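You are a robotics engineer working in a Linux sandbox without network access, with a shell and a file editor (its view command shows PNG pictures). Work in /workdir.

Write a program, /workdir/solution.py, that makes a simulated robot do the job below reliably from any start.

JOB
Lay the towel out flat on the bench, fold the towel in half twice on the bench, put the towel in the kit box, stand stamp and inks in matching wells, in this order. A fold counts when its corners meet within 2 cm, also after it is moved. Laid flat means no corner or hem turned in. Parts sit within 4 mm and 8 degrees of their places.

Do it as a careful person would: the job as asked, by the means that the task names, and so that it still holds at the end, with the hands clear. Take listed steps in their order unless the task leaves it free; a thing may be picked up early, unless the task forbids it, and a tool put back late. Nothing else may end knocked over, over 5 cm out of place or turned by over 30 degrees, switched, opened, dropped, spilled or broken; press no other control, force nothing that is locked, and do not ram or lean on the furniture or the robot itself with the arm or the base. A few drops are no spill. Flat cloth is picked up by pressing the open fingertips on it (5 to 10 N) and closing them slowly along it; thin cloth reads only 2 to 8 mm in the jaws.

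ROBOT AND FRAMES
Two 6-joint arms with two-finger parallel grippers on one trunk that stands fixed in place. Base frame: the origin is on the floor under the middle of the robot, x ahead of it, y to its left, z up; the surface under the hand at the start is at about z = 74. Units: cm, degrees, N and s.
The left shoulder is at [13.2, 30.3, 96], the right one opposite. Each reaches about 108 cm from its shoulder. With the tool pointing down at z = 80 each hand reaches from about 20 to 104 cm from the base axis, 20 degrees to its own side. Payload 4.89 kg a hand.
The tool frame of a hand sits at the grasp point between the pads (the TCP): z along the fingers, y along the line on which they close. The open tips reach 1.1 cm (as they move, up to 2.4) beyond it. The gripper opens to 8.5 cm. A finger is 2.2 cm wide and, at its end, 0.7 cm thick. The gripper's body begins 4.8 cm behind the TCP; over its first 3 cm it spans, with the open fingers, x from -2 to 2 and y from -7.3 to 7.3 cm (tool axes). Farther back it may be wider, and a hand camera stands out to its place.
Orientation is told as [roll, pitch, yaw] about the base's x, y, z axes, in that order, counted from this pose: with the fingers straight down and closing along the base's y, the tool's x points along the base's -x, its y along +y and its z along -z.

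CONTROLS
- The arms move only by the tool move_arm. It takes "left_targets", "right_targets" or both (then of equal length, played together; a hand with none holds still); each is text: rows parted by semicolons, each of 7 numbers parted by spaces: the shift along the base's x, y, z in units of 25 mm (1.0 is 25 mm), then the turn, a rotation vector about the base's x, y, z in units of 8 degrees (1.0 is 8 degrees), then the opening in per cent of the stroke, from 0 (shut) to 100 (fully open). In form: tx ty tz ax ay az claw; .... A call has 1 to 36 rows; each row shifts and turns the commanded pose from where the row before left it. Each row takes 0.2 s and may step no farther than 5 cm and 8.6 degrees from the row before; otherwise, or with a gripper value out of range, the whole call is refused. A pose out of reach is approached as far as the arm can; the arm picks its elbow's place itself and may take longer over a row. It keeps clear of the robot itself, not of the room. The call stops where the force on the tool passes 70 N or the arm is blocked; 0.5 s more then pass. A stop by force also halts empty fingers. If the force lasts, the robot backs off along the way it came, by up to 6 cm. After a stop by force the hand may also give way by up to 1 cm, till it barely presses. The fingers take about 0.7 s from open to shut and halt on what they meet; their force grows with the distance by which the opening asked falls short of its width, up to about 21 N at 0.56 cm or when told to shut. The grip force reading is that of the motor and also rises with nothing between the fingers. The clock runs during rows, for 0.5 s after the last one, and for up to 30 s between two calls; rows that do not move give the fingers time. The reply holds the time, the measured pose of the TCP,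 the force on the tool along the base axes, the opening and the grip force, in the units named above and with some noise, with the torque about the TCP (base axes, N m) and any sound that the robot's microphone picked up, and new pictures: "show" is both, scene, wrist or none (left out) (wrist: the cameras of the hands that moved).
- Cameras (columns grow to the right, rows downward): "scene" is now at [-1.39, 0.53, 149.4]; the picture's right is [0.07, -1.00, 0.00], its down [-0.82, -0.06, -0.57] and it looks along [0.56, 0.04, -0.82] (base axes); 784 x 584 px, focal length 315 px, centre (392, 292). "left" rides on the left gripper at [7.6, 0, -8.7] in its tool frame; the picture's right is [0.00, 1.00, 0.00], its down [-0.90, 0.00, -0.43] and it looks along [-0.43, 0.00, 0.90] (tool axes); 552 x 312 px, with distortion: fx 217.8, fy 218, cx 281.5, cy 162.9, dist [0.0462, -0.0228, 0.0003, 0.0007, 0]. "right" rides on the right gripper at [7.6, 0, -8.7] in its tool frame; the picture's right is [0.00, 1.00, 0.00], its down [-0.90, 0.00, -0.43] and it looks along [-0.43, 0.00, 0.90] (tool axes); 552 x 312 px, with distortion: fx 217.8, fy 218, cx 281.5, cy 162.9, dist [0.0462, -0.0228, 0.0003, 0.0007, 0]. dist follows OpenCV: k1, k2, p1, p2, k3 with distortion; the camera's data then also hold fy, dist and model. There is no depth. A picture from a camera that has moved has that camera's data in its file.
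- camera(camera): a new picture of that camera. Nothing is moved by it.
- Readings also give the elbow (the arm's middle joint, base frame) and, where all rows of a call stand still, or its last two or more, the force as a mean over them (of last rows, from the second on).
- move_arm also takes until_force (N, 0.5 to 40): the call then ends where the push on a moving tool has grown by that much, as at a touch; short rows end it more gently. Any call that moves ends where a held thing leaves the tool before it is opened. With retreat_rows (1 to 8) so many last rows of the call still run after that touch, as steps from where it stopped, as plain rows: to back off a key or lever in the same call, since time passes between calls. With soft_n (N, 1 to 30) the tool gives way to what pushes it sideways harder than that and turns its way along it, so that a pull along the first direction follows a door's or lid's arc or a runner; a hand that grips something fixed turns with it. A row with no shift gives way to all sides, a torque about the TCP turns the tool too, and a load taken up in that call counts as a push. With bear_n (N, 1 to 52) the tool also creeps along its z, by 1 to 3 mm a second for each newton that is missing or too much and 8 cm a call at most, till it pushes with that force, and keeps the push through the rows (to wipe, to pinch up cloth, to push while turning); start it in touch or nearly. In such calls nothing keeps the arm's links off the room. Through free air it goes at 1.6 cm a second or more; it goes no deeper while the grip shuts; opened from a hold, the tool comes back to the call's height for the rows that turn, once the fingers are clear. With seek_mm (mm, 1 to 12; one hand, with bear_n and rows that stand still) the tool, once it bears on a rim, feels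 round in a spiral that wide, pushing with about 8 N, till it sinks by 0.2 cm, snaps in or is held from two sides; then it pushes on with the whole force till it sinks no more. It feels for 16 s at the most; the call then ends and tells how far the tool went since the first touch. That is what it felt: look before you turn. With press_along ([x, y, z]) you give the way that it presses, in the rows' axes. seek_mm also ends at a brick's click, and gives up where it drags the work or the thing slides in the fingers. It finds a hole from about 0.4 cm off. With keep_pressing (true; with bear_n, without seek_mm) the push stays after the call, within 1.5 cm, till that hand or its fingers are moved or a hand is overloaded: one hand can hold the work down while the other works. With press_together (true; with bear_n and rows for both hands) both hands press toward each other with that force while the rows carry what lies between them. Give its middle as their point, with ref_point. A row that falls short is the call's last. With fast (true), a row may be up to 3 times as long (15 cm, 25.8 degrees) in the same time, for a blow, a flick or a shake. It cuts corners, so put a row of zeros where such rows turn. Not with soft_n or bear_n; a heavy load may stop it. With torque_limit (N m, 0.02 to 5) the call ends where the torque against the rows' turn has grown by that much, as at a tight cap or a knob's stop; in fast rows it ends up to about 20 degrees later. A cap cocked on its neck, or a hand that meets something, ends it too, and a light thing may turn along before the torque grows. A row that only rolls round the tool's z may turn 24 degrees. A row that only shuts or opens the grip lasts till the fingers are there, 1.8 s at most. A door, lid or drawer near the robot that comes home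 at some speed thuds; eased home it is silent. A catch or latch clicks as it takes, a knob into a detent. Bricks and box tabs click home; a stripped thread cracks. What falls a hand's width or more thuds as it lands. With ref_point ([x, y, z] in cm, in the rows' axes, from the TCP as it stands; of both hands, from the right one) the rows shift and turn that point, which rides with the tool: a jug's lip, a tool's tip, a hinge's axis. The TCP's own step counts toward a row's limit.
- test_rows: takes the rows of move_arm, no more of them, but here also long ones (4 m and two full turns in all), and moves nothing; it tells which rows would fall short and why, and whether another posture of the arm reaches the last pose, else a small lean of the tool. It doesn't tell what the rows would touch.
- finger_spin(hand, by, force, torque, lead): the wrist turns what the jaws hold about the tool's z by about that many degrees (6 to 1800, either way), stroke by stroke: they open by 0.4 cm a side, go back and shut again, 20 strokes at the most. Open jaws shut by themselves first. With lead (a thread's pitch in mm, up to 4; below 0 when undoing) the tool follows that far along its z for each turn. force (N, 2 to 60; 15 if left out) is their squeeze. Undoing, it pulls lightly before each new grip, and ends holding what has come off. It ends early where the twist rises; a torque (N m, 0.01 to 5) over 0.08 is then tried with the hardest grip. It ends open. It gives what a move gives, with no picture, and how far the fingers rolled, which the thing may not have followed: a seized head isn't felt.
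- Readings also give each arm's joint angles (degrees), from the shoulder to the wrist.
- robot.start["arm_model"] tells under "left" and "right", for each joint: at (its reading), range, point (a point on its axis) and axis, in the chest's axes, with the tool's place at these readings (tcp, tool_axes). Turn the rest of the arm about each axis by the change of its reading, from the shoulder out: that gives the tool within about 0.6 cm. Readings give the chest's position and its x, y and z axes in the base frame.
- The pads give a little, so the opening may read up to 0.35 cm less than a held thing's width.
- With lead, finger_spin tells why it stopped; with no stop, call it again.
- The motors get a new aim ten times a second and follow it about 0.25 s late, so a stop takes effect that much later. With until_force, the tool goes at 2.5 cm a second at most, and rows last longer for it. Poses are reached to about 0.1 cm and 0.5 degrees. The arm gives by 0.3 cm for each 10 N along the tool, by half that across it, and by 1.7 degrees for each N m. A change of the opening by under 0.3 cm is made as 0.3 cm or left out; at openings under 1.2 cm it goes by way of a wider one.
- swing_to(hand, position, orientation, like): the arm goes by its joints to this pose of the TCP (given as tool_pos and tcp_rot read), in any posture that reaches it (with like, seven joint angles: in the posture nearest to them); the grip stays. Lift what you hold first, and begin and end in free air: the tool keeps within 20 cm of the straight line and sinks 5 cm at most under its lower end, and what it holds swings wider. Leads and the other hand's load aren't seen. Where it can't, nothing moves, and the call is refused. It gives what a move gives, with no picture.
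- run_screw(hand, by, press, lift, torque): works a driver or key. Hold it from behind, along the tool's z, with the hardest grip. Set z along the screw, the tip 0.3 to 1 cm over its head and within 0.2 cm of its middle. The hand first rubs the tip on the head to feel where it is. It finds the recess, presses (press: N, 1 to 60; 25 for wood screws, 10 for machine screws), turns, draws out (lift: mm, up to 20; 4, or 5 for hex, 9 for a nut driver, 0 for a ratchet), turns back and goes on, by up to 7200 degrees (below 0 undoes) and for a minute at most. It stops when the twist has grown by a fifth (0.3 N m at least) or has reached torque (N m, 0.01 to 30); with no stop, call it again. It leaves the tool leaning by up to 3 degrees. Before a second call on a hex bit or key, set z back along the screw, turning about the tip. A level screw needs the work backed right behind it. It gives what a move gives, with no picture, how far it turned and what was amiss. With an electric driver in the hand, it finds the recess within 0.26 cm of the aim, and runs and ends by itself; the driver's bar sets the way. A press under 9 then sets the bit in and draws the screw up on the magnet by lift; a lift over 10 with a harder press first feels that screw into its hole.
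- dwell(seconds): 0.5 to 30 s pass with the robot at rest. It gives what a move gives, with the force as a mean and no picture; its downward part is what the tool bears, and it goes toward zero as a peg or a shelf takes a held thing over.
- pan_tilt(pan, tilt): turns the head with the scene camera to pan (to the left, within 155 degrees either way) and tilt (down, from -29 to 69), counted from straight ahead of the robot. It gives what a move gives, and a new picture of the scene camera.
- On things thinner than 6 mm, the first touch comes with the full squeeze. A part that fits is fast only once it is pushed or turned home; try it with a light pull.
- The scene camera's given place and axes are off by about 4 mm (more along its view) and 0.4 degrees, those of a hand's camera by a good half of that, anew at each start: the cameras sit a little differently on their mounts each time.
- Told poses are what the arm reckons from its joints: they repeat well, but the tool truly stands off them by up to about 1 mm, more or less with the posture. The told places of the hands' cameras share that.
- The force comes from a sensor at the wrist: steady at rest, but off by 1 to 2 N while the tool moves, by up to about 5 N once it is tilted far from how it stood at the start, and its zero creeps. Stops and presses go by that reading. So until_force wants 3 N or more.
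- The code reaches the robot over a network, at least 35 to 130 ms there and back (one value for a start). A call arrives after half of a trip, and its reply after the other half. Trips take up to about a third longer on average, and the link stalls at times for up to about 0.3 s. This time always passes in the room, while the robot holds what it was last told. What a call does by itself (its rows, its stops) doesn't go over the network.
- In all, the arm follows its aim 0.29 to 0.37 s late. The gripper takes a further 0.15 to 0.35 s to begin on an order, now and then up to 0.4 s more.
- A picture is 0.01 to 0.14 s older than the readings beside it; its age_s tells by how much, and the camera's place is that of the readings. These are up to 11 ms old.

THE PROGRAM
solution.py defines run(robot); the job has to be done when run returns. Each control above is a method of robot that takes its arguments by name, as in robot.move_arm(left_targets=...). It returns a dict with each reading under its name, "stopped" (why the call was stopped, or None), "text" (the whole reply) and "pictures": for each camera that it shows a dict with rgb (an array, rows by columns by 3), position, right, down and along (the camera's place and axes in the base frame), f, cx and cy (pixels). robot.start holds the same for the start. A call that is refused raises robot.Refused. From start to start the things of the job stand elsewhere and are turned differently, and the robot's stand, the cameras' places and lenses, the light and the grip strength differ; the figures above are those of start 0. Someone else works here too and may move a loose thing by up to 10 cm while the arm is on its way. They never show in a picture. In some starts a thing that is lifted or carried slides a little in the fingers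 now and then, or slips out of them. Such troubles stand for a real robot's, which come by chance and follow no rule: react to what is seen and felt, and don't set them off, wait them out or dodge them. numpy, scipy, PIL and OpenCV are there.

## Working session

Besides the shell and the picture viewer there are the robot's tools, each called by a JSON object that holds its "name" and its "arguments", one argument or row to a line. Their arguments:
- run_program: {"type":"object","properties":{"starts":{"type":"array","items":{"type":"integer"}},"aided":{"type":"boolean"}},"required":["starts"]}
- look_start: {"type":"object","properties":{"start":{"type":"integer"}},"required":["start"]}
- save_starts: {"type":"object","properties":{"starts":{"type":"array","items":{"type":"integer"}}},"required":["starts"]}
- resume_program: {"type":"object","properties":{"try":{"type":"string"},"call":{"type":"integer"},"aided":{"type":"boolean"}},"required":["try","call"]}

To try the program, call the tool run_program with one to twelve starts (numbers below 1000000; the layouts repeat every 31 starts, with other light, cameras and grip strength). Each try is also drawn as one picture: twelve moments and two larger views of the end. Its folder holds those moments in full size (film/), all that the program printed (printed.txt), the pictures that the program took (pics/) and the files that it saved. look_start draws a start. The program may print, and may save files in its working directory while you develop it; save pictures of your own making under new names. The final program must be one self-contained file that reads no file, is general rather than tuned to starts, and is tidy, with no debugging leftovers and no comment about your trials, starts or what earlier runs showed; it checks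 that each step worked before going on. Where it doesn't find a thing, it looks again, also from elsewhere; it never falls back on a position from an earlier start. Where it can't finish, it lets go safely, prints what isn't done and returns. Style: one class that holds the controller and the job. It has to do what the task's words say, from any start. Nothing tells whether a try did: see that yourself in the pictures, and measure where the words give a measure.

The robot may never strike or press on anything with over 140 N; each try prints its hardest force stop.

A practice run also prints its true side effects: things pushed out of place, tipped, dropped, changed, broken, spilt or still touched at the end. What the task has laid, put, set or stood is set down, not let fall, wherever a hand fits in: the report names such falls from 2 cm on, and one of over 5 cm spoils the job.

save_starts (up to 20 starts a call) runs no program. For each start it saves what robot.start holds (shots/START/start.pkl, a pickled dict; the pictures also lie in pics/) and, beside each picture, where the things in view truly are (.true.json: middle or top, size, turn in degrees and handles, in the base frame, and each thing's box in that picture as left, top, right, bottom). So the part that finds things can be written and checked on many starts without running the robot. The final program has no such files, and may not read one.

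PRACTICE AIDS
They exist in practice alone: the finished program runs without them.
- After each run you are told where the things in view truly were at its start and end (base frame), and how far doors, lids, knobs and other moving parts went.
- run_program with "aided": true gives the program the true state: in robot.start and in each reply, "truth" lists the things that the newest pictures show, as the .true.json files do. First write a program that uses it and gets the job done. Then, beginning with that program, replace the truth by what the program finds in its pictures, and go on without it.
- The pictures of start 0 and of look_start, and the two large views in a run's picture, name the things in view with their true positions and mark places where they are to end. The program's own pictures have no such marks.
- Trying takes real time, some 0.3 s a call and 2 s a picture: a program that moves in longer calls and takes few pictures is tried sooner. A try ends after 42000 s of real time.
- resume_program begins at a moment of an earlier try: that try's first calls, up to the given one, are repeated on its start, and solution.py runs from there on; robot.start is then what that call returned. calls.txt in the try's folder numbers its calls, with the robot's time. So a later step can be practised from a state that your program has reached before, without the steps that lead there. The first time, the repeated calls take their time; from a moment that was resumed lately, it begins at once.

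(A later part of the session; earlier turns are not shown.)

```bash
cd /workdir; cat > tmp/fh.py <<'E'
import sys,glob,re; sys.path.insert(0,'dev'); from off import *
from scipy.spatial.distance import pdist
for pre in sys.argv[1:]:
  out=[]
  for run in sorted(glob.glob('runs/'+pre+'*'),key=lambda r:int(r.split('start')[1].split('_')[0])):
    try: R={r[0]:r for r in recs(run)}; L=open(run+'/log.txt').read().split('\n')
    except FileNotFoundError: continue
    KK=lambda n:np.array(R[n][3]['towel']['own_corners'])
    cur=None
    for l in L:
        m=re.match(r'>> GAP (bx|f2|f1)\.(\w+) (\d+)',l)
        if not m: continue
        n=int(m[3]); K=KK(n)
        if m[1]=='f1': cur=None; continue
        if m[1]=='f2' and cur is None:
            cur=dict(s=run.split('start')[1],f1=max(np.linalg.norm((K[0]-K[3])[:2]),np.linalg.norm((K[1]-K[2])[:2])),w=[],r=None,e=None); out.append(cur)
        if cur is None: continue
        if m[1]=='f2' and m[2]=='pin': cur['w'].append('+'.join('%.2f'%R[n][2][h+'_grip_width'] for h in HANDS if R[n][2][h+'_grip_width']<1.5).replace('0.','.'))
        if m[1]=='f2' and m[2]=='rel': cur['r']=pdist(K[:,:2]).max()
        if m[1]=='f2' and m[2] in('rel','br'): cur['e']=(pdist(K[:,:2]).max(),pdist(K).max())
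  print(pre,' | '.join('%s %.1f w%s %s'%(c['s'],c['f1'],','.join(c['w']),'%.1f>%.1f/%.1f'%(c['r'],*c['e']) if c['r'] else 'X') for c in out if c['f1']<2.05 and c['w']))
E
python tmp/fh.py 028 029 030 031 032 033 034 035 036 037 038 039 040 041 042 043 044 045; for r in 031 032 033 034 035 036 037 038 039 040 041 042 043; do f=$(ls runs/${r}_*/solution.py | head -1); echo $r $(grep -h -o "j.wing=[^;]*\|^WING.*\|j.bites=[^;]*\|^END_BITES.*" $f | head -2 | cut -c1-70) $(grep -A3 "def fold_crosswise" $f | grep "for bite"); done
```

```text
028 
029 
030 
031 1 1.1 w.72 2.2>2.2/2.4 | 2 1.1 w.40,.36,.76 5.8>5.8/5.8 | 8 1.2 w.61 2.4>2.4/2.8 | 11 0.8 w.49,.34 X | 11 0.5 w.72 11.9>11.9/11.9 | 22 0.4 w.39,.36 X | 22 1.1 w.28,.28,.28 X
032 
033 
034 7 1.9 w.35 2.5>2.5/2.7 | 9 1.6 w.68 5.5>5.5/5.8 | 9 1.0 w.36 5.3>5.3/6.4 | 16 0.9 w.93 2.3>2.3/2.4 | 16 0.6 w.61 1.9>1.9/1.9 | 22 1.9 w1.04 25.6>25.6/25.7 | 29 1.2 w.36 1.6>1.6/2.2
035 
036 
037 
038 1 1.2 w.42+.00 3.7>3.6/3.6 | 17 1.1 w.73+.00 3.1>2.1/2.7 | 22 1.9 w.36+.00 4.7>2.6/2.7 | 22 0.5 w.53+.00 1.2>1.4/1.6
039 
040 3 1.2 w.31+.00 1.5>1.6/2.0 | 26 1.0 w.29+.00 1.4>1.4/1.5
041 
042 
043 3 1.4 w.45 5.7>1.2/1.4 | 7 1.3 w.74 1.4>1.2/2.0 | 12 0.9 w.32 1.2>1.2/1.8
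044 0 1.2 w.95 26.0>25.9/25.9 | 3 1.8 w.28 2.9>2.9/2.9 | 7 1.9 w.27 1.7>1.1/1.5 | 12 1.0 w.41 1.5>1.6/1.7 | 16 2.0 w.32 7.6>2.9/2.9 | 22 1.3 w.36 6.2>3.6/3.6
045 0 1.3 w1.15+1.21 26.7>26.7/26.7 | 1 1.0 w.34+1.06 1.8>1.8/2.5 | 1 0.8 w.27+.19,.65+.49 3.2>3.2/3.6 | 9 1.0 w.36+.99 2.2>2.2/2.9 | 12 0.7 w.43+1.16 2.3>2.3/2.8 | 16 1.2 w.64+.45 21.4>21.4/21.5 | 22 0.7 w.48+.31 X | 29 1.7 w.44+.36 3.8>3.8/4.3
031 for bite in (4.5, 5.2, 4.1):
032 for bite in (4.5, 5.2, 4.1):
033 for bite in (4.5, 5.2, 4.1):
034 for bite in (4.8, 5.4, 4.4):
035 for bite in (4.8, 5.4, 4.4):
036 for bite in (4.8, 5.4, 4.4):
037 for bite in (4.8, 5.4, 4.4):
038 for bite in (4.8, 5.4, 4.4):
039 for bite in (4.8, 5.4, 4.4):
040 for bite in (4.8, 5.4, 4.4):
041 for bite in (4.8, 5.4, 4.4):
042 for bite in (4.8, 5.4, 4.4):
043 for bite in (4.8, 5.4, 4.4):
```

```bash
cd /workdir; cat tmp/ch2.py | head -50; sed -n '/def map_bench/,/def round_things/p' src/30_survey.py; sed -n '/def viewpoint/,$p' src/20_see.py; ls shots/4/pics
```

```text
from chain import *
from multiprocessing import Pool
tail=lambda x,z:[[(-13-x)/6,(3-z)/6]]*6+[[-2,-2]]
def mk(s,r):
    e=np.array(s)+np.sum(r,0); return np.array(s,float),np.array(r+tail(*e),float)
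S={}
for z in(35,36.5,38,40):
    S['C%.0f'%z]=mk([23.7,z],[[-12,-7],[-4,-7],[-3,-4]])
for z in(35,36.5,38,40):
    S['D%.0f'%z]=mk([23.7,z],[[-9,-5],[-6,-8],[-3,-4]])
def f(n):
    s,r=S[n]; o=[]
    for kw in(dict(drag=.5),dict(drag=3),dict(drag=.5,tau=(.2,.04))):
        o.append(' '.join((lambda X:'%4.1f'%(X[-1,0]-X[0,0]) if X[-1,0]>X[-2,0] else 'TUCK')(sim(r,s,hook=h,**kw)[0][-1]) for h in(0,-50,-80,-115)))
    return '%4s '%n+' | '.join(o)
print('\n'.join(Pool(2).map(f,S)))
    def map_bench(self, pictures):
        """Join pictures into a top view: the bench top, the towel, the kit and other things."""
        grid = self.grid(ROOM, 0.5, BENCH_Z)
        seen, cold, vivid, inked = (np.zeros(grid.points.shape[:2]) for _ in range(4))
        for picture in pictures:
            rgb, valid = self.sample(picture, grid.points)
            rgb = cv2.GaussianBlur(rgb, (0, 0), 0.7)
            warmth = self.warmth(rgb)
            seen += valid
            cold += valid & (warmth < WOOD_WARMTH - 0.18)
            vivid += valid & (warmth > WOOD_WARMTH + 0.35)
            inked += valid & (np.maximum(self.ink_strength(rgb, "red"),
                                         self.ink_strength(rgb, "green")) > 0)
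        wooden = self.largest(self.tidied((seen > 0) & (cold <= 0.25 * seen), 7))
        edges = self.edges_of(grid, wooden)
        inside = np.min([grid.points[..., 0] - ROOM[0] - 5,
                         *(edge - grid.points[..., :2] @ way for way, edge in edges)], axis=0)
        heap = self.largest(self.tidied((inside > 1.5) & (cold > 0.6 * seen), 2))
        kit = (inked > 0) & (inside > 1.5)
        return SimpleNamespace(
            grid=grid, inside=inside, back=edges[0][0], depth=edges[0][1],
            clutter=self.tidied((vivid > 0.5 * seen) & (inside > 1.5), 2),
            towel=grid.points[heap][:, :2].mean(axis=0) if heap.sum() > 250 else None,
            kit=np.median(grid.points[kit][:, :2], axis=0) if kit.sum() > 40 else None)

    def edges_of(self, grid, wooden):
        """Outward way and distance of each edge of the wooden top, the far one first."""
        if not wooden.any():
            raise RuntimeError("the bench is nowhere to be seen")
        points = grid.points[..., :2]
        rim = points[wooden & ~ndimage.binary_erosion(wooden)]
        rim = rim[(rim[:, 0] < ROOM[1] - 2) & (rim[:, 1] > ROOM[2] + 2)]

        def crowding(angle):
            counts = [np.bincount((rim @ self.toward(angle + turn) + 300).astype(int))
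                      for turn in (0, 90)]
            return sum((count ** 2).sum() for count in counts)

        angle, edges = max(np.arange(-45, 45, 0.5), key=crowding), []
        for turn in (0, 90, 180, 270):
            way = self.toward(angle + turn)
            counts, bins = np.histogram(points[wooden] @ way, np.arange(-200.25, 200, 0.5))
            counts = ndimage.uniform_filter1d(counts.astype(float), 3)
            edge = bins[1:][counts > 0.3 * np.percentile(counts[counts > 1], 75)].max()
            edges.append((way, edge + 1.2 * min(way[0], 0)))
        return edges

    def round_things(self, picture, grid, ink, radius, hollow):
    def viewpoint(self, hand, target, distance, yaws):
        """The most upright pose whose camera has the target in view, clear of the fingers."""
        outward = self.unit(target[:2] - self.arms[hand].base[:2])
        for lean in range(0, 75, 3):
            for yaw in yaws:
                pose = self.at(target, 0.0, yaw, lean * outward)
                sight, mount = self.turn_of(pose).apply([[0.15, 0, -0.99], CAMERA_MOUNT])
                pose[:3] = np.append(target[:2], BENCH_Z) - distance * sight - mount
                pose[2] = max(pose[2], BENCH_Z + 9)
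                if self.comfortable(hand, pose):
                    return pose
        return pose

000_left.json
000_left.png
000_left.true.json
000_right.json
000_right.png
000_right.true.json
000_scene.json
000_scene.png
000_scene.true.json
```

```bash
cd /workdir; rm -f tmp/a.png; python -c "
import cv2,glob,numpy as np
T=[cv2.resize(cv2.imread(f),(560,420)) for f in [sorted(glob.glob('runs/045_start29/film/*'))[3],sorted(glob.glob('runs/045_start29/pics/*scene*.png'))[1],sorted(glob.glob('runs/045_start16/pics/*scene*.png'))[1]]]
cv2.imwrite('tmp/a.png',np.hstack(T))"
```

```text
(no output)
```

View /workdir/tmp/a.png

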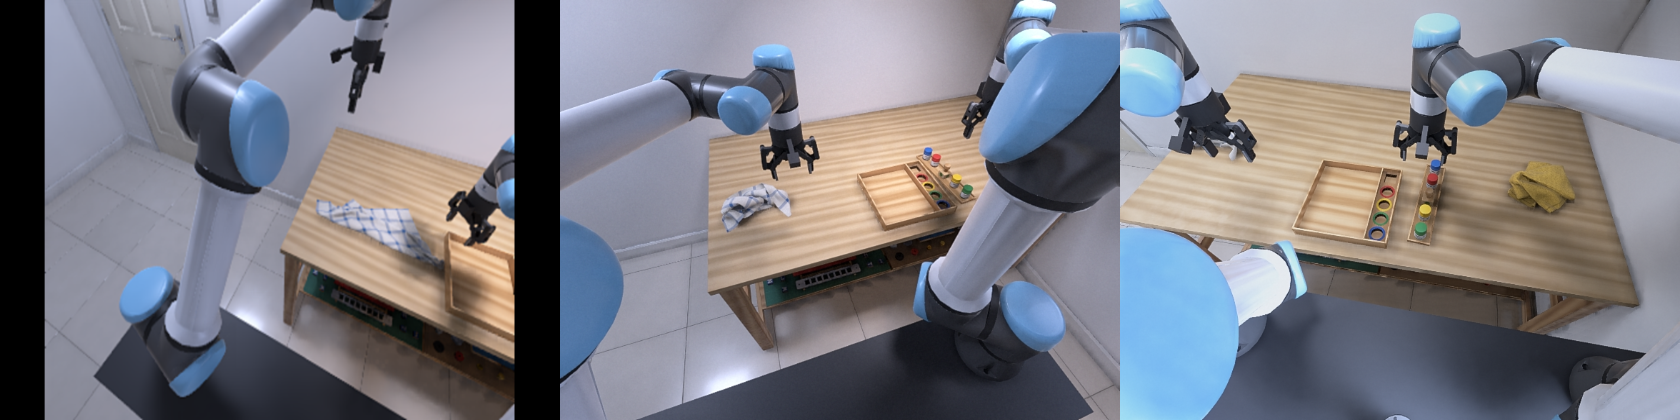

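```bash
cd /workdir/tmp; cat chain.py | head -40
```

```text
import numpy as np,cv2,sys
def sim(rows,start,tau=(.1,.1),drag=.5,hook=0,hn=1,c=2.2,T=None,qd=0):
    N=16; l=2.15; g=981; dt=.001; B=g*c**3/l   # per unit node mass
    H=np.vstack([start,start+np.cumsum(rows,0)]); ts=.2*np.arange(len(H))+.5
    rest=np.zeros(N-2); rest[-hn]=np.radians(hook); a=-np.pi/2+np.r_[0,np.cumsum(rest)]
    X=start+np.vstack([[0,0],np.cumsum(l*np.c_[np.cos(a),np.sin(a)],0)]); V=0*X; h1=h2=np.array(start,float); out=[]
    w=np.ones(N); w[0]=0; mt=0
    for k in range(int((T or ts[-1]+.6)/dt)):
        t=k*dt; aim=np.array([np.interp(t,ts,H[:,i]) for i in (0,1)]); h1=h1+(aim-h1)*dt/tau[0]; h2=h2+(h1-h2)*dt/tau[1]
        d=np.diff(X,axis=0); a=np.arctan2(d[:,1],d[:,0]); th=(np.diff(a)-rest+np.pi)%(2*np.pi)-np.pi
        e=np.clip(th,-.78,.78); rest+=th-e; n=np.c_[-d[:,1],d[:,0]]/l**2
        om=(np.diff(V,axis=0)*n).sum(1); M=B/l*(e+.003*np.diff(om)); tq=np.r_[M,0]-np.r_[0,M]; F=np.zeros((N,2)); F[1:]+=tq[:,None]*n; F[:-1]-=tq[:,None]*n
        nn=np.vstack([n[:1],n])*l; vn=(V*nn).sum(1)
        V+=dt*(F+[0,-g]-(drag if t>.5 else 12)*V-qd*(abs(vn)*vn)[:,None]*nn); P=X+dt*V; P[0]=h2
        for it in range(2):
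            d=np.diff(P,axis=0); L=np.linalg.norm(d,axis=1); u=d/L[:,None]
            A=np.diag(w[1:]+w[:-1]); o=-(u[1:]*u[:-1]).sum(1); A+=np.diag(o,1)+np.diag(o,-1); lam=np.linalg.solve(A,L-l)
            if it==0: mt=max(mt,lam[0]/dt/dt/g/15*(t>.5))
            P[:-1]+=(w[:-1]*lam)[:,None]*u; P[1:]-=lam[:,None]*u
            pen=np.maximum(-P[:,1],0); P[:,1]+=pen; dx=P[:,0]-X[:,0]; P[:,0]-=np.clip(dx,-.47*pen,.47*pen)
        V=(P-X)/dt; X=P
        if k%100==0 and t>=.5: out.append(X.copy())
    return out,mt
def draw(o,txt):
    im=np.full((210,380,3),255,np.uint8)
    for i,X in enumerate(o):
        f=i/(len(o)-1); cv2.polylines(im,[np.int32(np.c_[130+4*X[:,0],200-4*X[:,1]]*8)],False,(255*(1-f),0,255*f),1,cv2.LINE_AA,3)
    cv2.line(im,(130+69,200),(130+69,210),(0,0,0)); cv2.line(im,(130-69,200),(130-69,210),(0,0,0)); cv2.putText(im,txt,(2,12),0,.4,(0,0,0)); return im
if __name__=='__main__':
    S={'A':([-8,38],[[14,0],[14,0],[-6,-9],[-6,-13],[-6,-6],[-5,-3],[-4,-2],[-4,-1],[-4,-2]]),
       'B':([-12,40],[[14,0],[14,-3],[0,-12],[-9,-11],[-6,-5],[-4,-3],[-4,-2],[-4,-1],[-4,-2]]),
       'C':([28,36],[[-14,-4],[-11,-10],[-6,-8],[-4,-5],[-4,-4],[-4,-4]])}
    R=[]
    for kw in(dict(drag=.5),dict(drag=3),dict(drag=.3,qd=.035),dict(drag=.5,tau=(.2,.04))):
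        R.append([])
        for n,(s,r) in S.items():
            o,mt=sim(np.array(r,float),np.array(s,float),hook=-70,**kw); R[-1].append(draw(o,f'{n} {kw} T{mt:.1f} L{o[-1][-1,0]-o[-1][0,0]:.1f}'))
    cv2.imwrite('tmp/a.png',np.vstack([np.hstack(r) for r in R]))
```

```bash
cd /workdir/tmp; cat > ch3.py <<'E'
from chain import *
from multiprocessing import Pool
tail=lambda x,z:[[(-13-x)/9,(3-z)/9]]*9+[[-2,-2]]
def mk(s,r):
    e=np.array(s)+np.sum(r,0); return np.array(s,float),np.array(r+tail(*e),float)
S={'now':mk([23.7,36.5],[[-9,-5],[-6,-8],[-3,-4]]),
'A':mk([6,36.5],[[9,0],[9,-1],[-5,-9],[-6,-8],[-3,-2]]),
'B':mk([0,36.5],[[12,0],[12,-1],[-5,-9],[-6,-8],[-3,-2]]),
'C':mk([0,36.5],[[5,0],[9,0],[10,-2],[-4,-9],[-7,-8],[-3,-2]]),
'D':mk([0,36.5],[[10,0],[10,-2],[0,-8],[-7,-9],[-3,-2]]),
'E':mk([0,38],[[10,0],[10,0],[-3,-8],[-7,-12],[-3,-2]]),
'F':mk([0,36.5],[[8,0],[8,0],[8,-1],[-9,-7],[-5,-9],[-3,-2]]),
}
def f(n):
    s,r=S[n]; o=[]
    for kw in(dict(drag=.5),dict(drag=3),dict(drag=.5,tau=(.2,.04)),dict(drag=.5,tau=(.2,.2))):
        t=''
        for h in(0,-80,-115):
            O=sim(r,s,hook=h,**kw)[0]; X=O[-1]
            if h==0: t+='max%2.0f land%2.0f '%(max(x[-1,0] for x in O),max(x[-1,0] for x in O if x[-1,1]<.3))
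            t+=('%4.1f '%(X[-1,0]-X[0,0]) if X[-1,0]>X[-2,0] else 'TUCK ')
        o.append(t)
    return '%4s '%n+'| '.join(o)
print('\n'.join(Pool(2).map(f,S)))
E
python ch3.py; grep -l "def fling\|FLING" ../runs/*/solution.py | cut -c9-11 | uniq | tr '\n' ' '
```

```text
 now max24 land20 32.1 32.1 32.1 | max24 land21 32.1 32.1 32.1 | max24 land23 32.1 32.1 32.1 | max24 land19 31.9 32.0 TUCK 
   A max30 land30 TUCK TUCK TUCK | max22 land22 TUCK TUCK TUCK | max28 land28 TUCK TUCK TUCK | max25 land25 TUCK TUCK TUCK 
   B max31 land31 TUCK 32.1 32.1 | max21 land21 TUCK TUCK TUCK | max28 land28 TUCK 32.1 32.1 | max25 land25 TUCK TUCK TUCK 
   C max32 land32 TUCK TUCK TUCK | max22 land22 TUCK TUCK TUCK | max30 land30 TUCK TUCK TUCK | max25 land25 TUCK TUCK TUCK 
   D max25 land25 TUCK TUCK TUCK | max17 land17 TUCK TUCK TUCK | max23 land23 TUCK TUCK TUCK | max20 land20 TUCK TUCK TUCK 
   E max32 land32 32.1 32.1 32.1 | max22 land22 TUCK TUCK TUCK | max30 land30 32.1 32.1 32.1 | max26 land25 32.0 TUCK TUCK 
   F max33 land29 32.1 32.1 32.1 | max27 land27 TUCK TUCK TUCK | max31 land28 32.1 32.1 32.1 | max27 land27 32.0 32.0 31.9 
```

```bash
cd /workdir/tmp; python - <<'E'
import re
s=open('ch3.py').read()
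a=s.index("S={"); b=s.index("def f")
s=s[:a]+'''S={'G':mk([0,36.5],[[8,0],[8,0],[8,0],[-9,-5],[-6,-8],[-3,-4]]),
'H':mk([0,36.5],[[8,0],[8,0],[8,0],[-9,-6],[-6,-10],[-3,-3]]),
'I':mk([0,36.5],[[6,0],[6,0],[6,0],[6,0],[-9,-7],[-6,-9],[-3,-3]]),
'J':mk([0,36.5],[[4.8,0]]*5+[[-9,-7],[-6,-9],[-3,-3]]),
'K':mk([0,36.5],[[10,0],[10,0],[4,0],[-7,-7],[-7,-9],[-3,-3]]),
'L':mk([0,36.5],[[8,0],[8,0],[8,0],[0,-2],[-7,-7],[-7,-8],[-3,-3]]),
'M':mk([0,36.5],[[8,0],[8,0],[6,0],[2,-1],[-8,-7],[-6,-8],[-3,-3]]),
'N':mk([30,36.5],[[-9,-5],[-6,-8],[-3,-4]]),
}
'''+s[b:]
open('ch3.py','w').write(s)
E
python ch3.py
```

```text
   G max33 land27 27.8 27.8 27.8 | max28 land27 32.1 32.1 32.1 | max31 land26 27.8 30.5 32.1 | max26 land23 31.9 32.0 32.0 
   H max34 land28 32.1 32.1 32.1 | max28 land28 32.1 32.1 32.1 | max31 land27 32.1 32.1 32.1 | max26 land24 32.0 31.9 31.9 
   I max29 land28 32.1 32.1 32.1 | max29 land29 32.1 32.1 32.1 | max27 land27 32.1 32.1 32.1 | max24 land21 32.0 32.0 32.0 
   J max28 land28 32.1 32.1 32.1 | max28 land28 32.1 TUCK TUCK | max26 land26 32.1 32.1 32.1 | max22 land19 27.6 31.9 31.9 
   K max36 land28 32.1 32.1 32.1 | max31 land29 32.1 32.1 32.1 | max33 land27 32.1 32.1 32.1 | max28 land27 31.9 32.0 32.0 
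   L max35 land29 32.1 32.1 32.1 | max30 land30 32.1 32.1 32.1 | max33 land28 32.1 32.1 32.1 | max28 land27 32.0 31.9 31.9 
   M max33 land27 32.1 32.1 32.1 | max28 land28 TUCK 32.1 32.1 | max31 land26 32.1 32.1 32.1 | max26 land23 32.0 32.0 32.0 
   N max30 land26 32.1 32.1 32.1 | max30 land27 32.1 32.1 32.1 | max30 land30 32.1 32.1 32.1 | max30 land25 32.0 32.0 TUCK 
```

```bash
cd /workdir; grep -h CREASE_BITES tmp/src_03[58]/00_head.py tmp/src_04[034]/00_head.py; for r in 034 038 040; do for d in runs/${r}_*; do grep -A1 "GAP bx.pin" $d/log.txt | grep ">> w" | cut -c5-40 | tr '\n' ' '; done; echo; done; cat dev/ed.py dev/build.sh; cat tmp/fake.py | cut -c1-240
```

```text
CREASE_BITES = (1.6, 2.2, 2.8)
CREASE_BITES = (4.2, 5.0, 3.4)
CREASE_BITES = (5.0, 5.8, 4.4)
CREASE_BITES = (5.0, 5.8, 4.4)
CREASE_BITES = (4.5, 5.2, 5.8)
 ('r', 0.19, 1.6, 12)  ('l', 1.09, 4.5, 4)  ('r', 0.55, 4.5, 4)  ('l', 0.23, 1.6, 6)  ('r', 0.36, 4.5, 4)  ('r', 0.31, 1.6, 6) 
 ('r', 1.06, 4.2, 4)  ('l', 0.45, 4.2, 4)  ('l', 1.04, 4.2, 4)  ('r', 0.36, 4.2, 4) 
 ('r', 0.65, 5.0, 4)  ('r', 0.57, 5.0, 11)  ('l', 0.48, 5.0, 4)  ('l', 0.65, 5.0, 4)  ('r', 0.36, 5.0, 4) 
def sub(f,a,b):
    f='/workdir/src/'+f if '/' not in f else f
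    s=open(f).read(); assert s.count(a)==1,(f,a,s.count(a)); open(f,'w').write(s.replace(a,b))
def method(f,name,new):
    import re
    f='/workdir/src/'+f; s=open(f).read()
    m=re.search(r'(    @staticmethod\n)?    def '+name+r'\(.*?\n(?=\n    (def |@|# ---)|\n*\Z)',s,re.S); assert m,name
    rest=s[m.end():]
    open(f,'w').write(s[:m.start()]+(new.strip('\n')+'\n'+rest if new else rest[1:]))
#!/bin/bash
# usage: build.sh [wrapper files]
cd /workdir; cat src/*.py > dev/core.py; cat dev/core.py "$@" > solution.py; python3 -m py_compile solution.py
# smoke test of the motion code with a kinematic stand-in for the robot
import sys; sys.path.insert(0,'dev')
from off import *
def shp(j,c,u,L,W):
    v=j.leftward(u); K=[c+a*L/2*u+b*W/2*v for a,b in((1,1),(-1,1),(-1,-1),(1,-1))]
    o=j.evened(np.vstack([np.linspace(K[i],K[(i+1)%4],200)[:-1] for i in range(4)])); g=j.grid_around(c,40,1,74)
    return SimpleNamespace(outline=o,centre=c,area=L*W,cut=np.zeros(len(o),bool),pictures=[],grid=g,weave=np.ones((80,80),complex))
def fake(s):
    j=job(s); j.T=0; j.low=99; j.W=0.19; j.least={2:.2,4:.25}; j.bites2=(3.4,); j.bites4=(4.,)
    def call(control,**k):
        n=0; R={h:np.array([r.split() for r in k[h+'_targets'].split(';')],float) for h in HANDS if h+'_targets' in k}
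        for h,r in R.items():
            assert len(r)<=36 and np.linalg.norm(r[:,:3],axis=1).max()<=(6 if 'fast' in k else 2) and np.linalg.norm(r[:,3:6],axis=1).max()<=8.6/8,(len(r),r); n=len(r)
        for i in range(n):
            for h,r in R.items():
                j.state[h+'_tool_pos']=j.state[h+'_tool_pos']+2.5*r[i,:3]*(0.7 if 'until_force' in k else 1)
                j.state[h+'_tcp_rot']=(Rotation.from_rotvec(8*r[i,3:6],degrees=True)*Rotation.from_euler('xyz',j.state[h+'_tcp_rot'],degrees=True)).as_euler('xyz',degrees=True)
                j.state[h+'_grip_width']=max(r[i,6]*.085,j.W if 'bear_n' in k and r[0,6]>0 or j.width(h)==j.W else 0)
            rb=j.room_between({h:j.pose(h) for h in HANDS})
            if rb<min(j.low-3,0.5): import traceback; print([f.name for f in traceback.extract_stack()][-7:-2],round(rb,1),j.pose("left"),j.pose("right"))
            j.low=min(j.low,rb)
        j.T+=n*.2+.5; j.state['stopped']=None; return {'stopped':None}
    j.call=call; j.picture=lambda c:None; j.find_box=lambda:None
    j.silhouette=lambda *a:j.shape
    j.towel_near=j.site.centre; j.park(*HANDS)
    return j
if __name__=='__main__':
  import time
  for s in map(int,sys.argv[1:]):
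    j=fake(s); j.shape=shp(j,j.on_site(0,0),j.site.left,47.3,34.4); o=[]
    j.spread(j.best_pair(j.shape))
    fl=list(j.flaws_of(j.shape))
    for f in fl: f.size=2.
    o.append(''.join(str(sum(bool(list(j.ironing_stands(h,f))) for h in HANDS)) for f in fl))
    j.iron(fl[::3]); j.sight=lambda c,p:c.point; t=time.time()
    j.fold_lengthwise(j.shape); j.shape=shp(j,j.towel_near,j.site.left,47.3,17.2)
    te,re=j.take_end,j.release_end; P=lambda:o.append(str([j.pose(h)[[0,1,3,4,5]].round().astype(int).tolist() for h in HANDS]).replace(' ',''))
    j.take_end=lambda h:(te(h),P())[0]; j.release_end=lambda b:(P(),re(b))
    try:
        j.W=.6; h=j.fold_crosswise(2); j.shape=shp(j,j.towel_near,j.site.left,23.6,17.2); j.box_towel(h,2)
    except RuntimeError as e: o.append(str(e)[4:9])
    print(s,'R'*j.real,j.site.centre,j.site.angle,round(j.T),round(time.time()-t),round(j.low,1),*o,flush=True)
```

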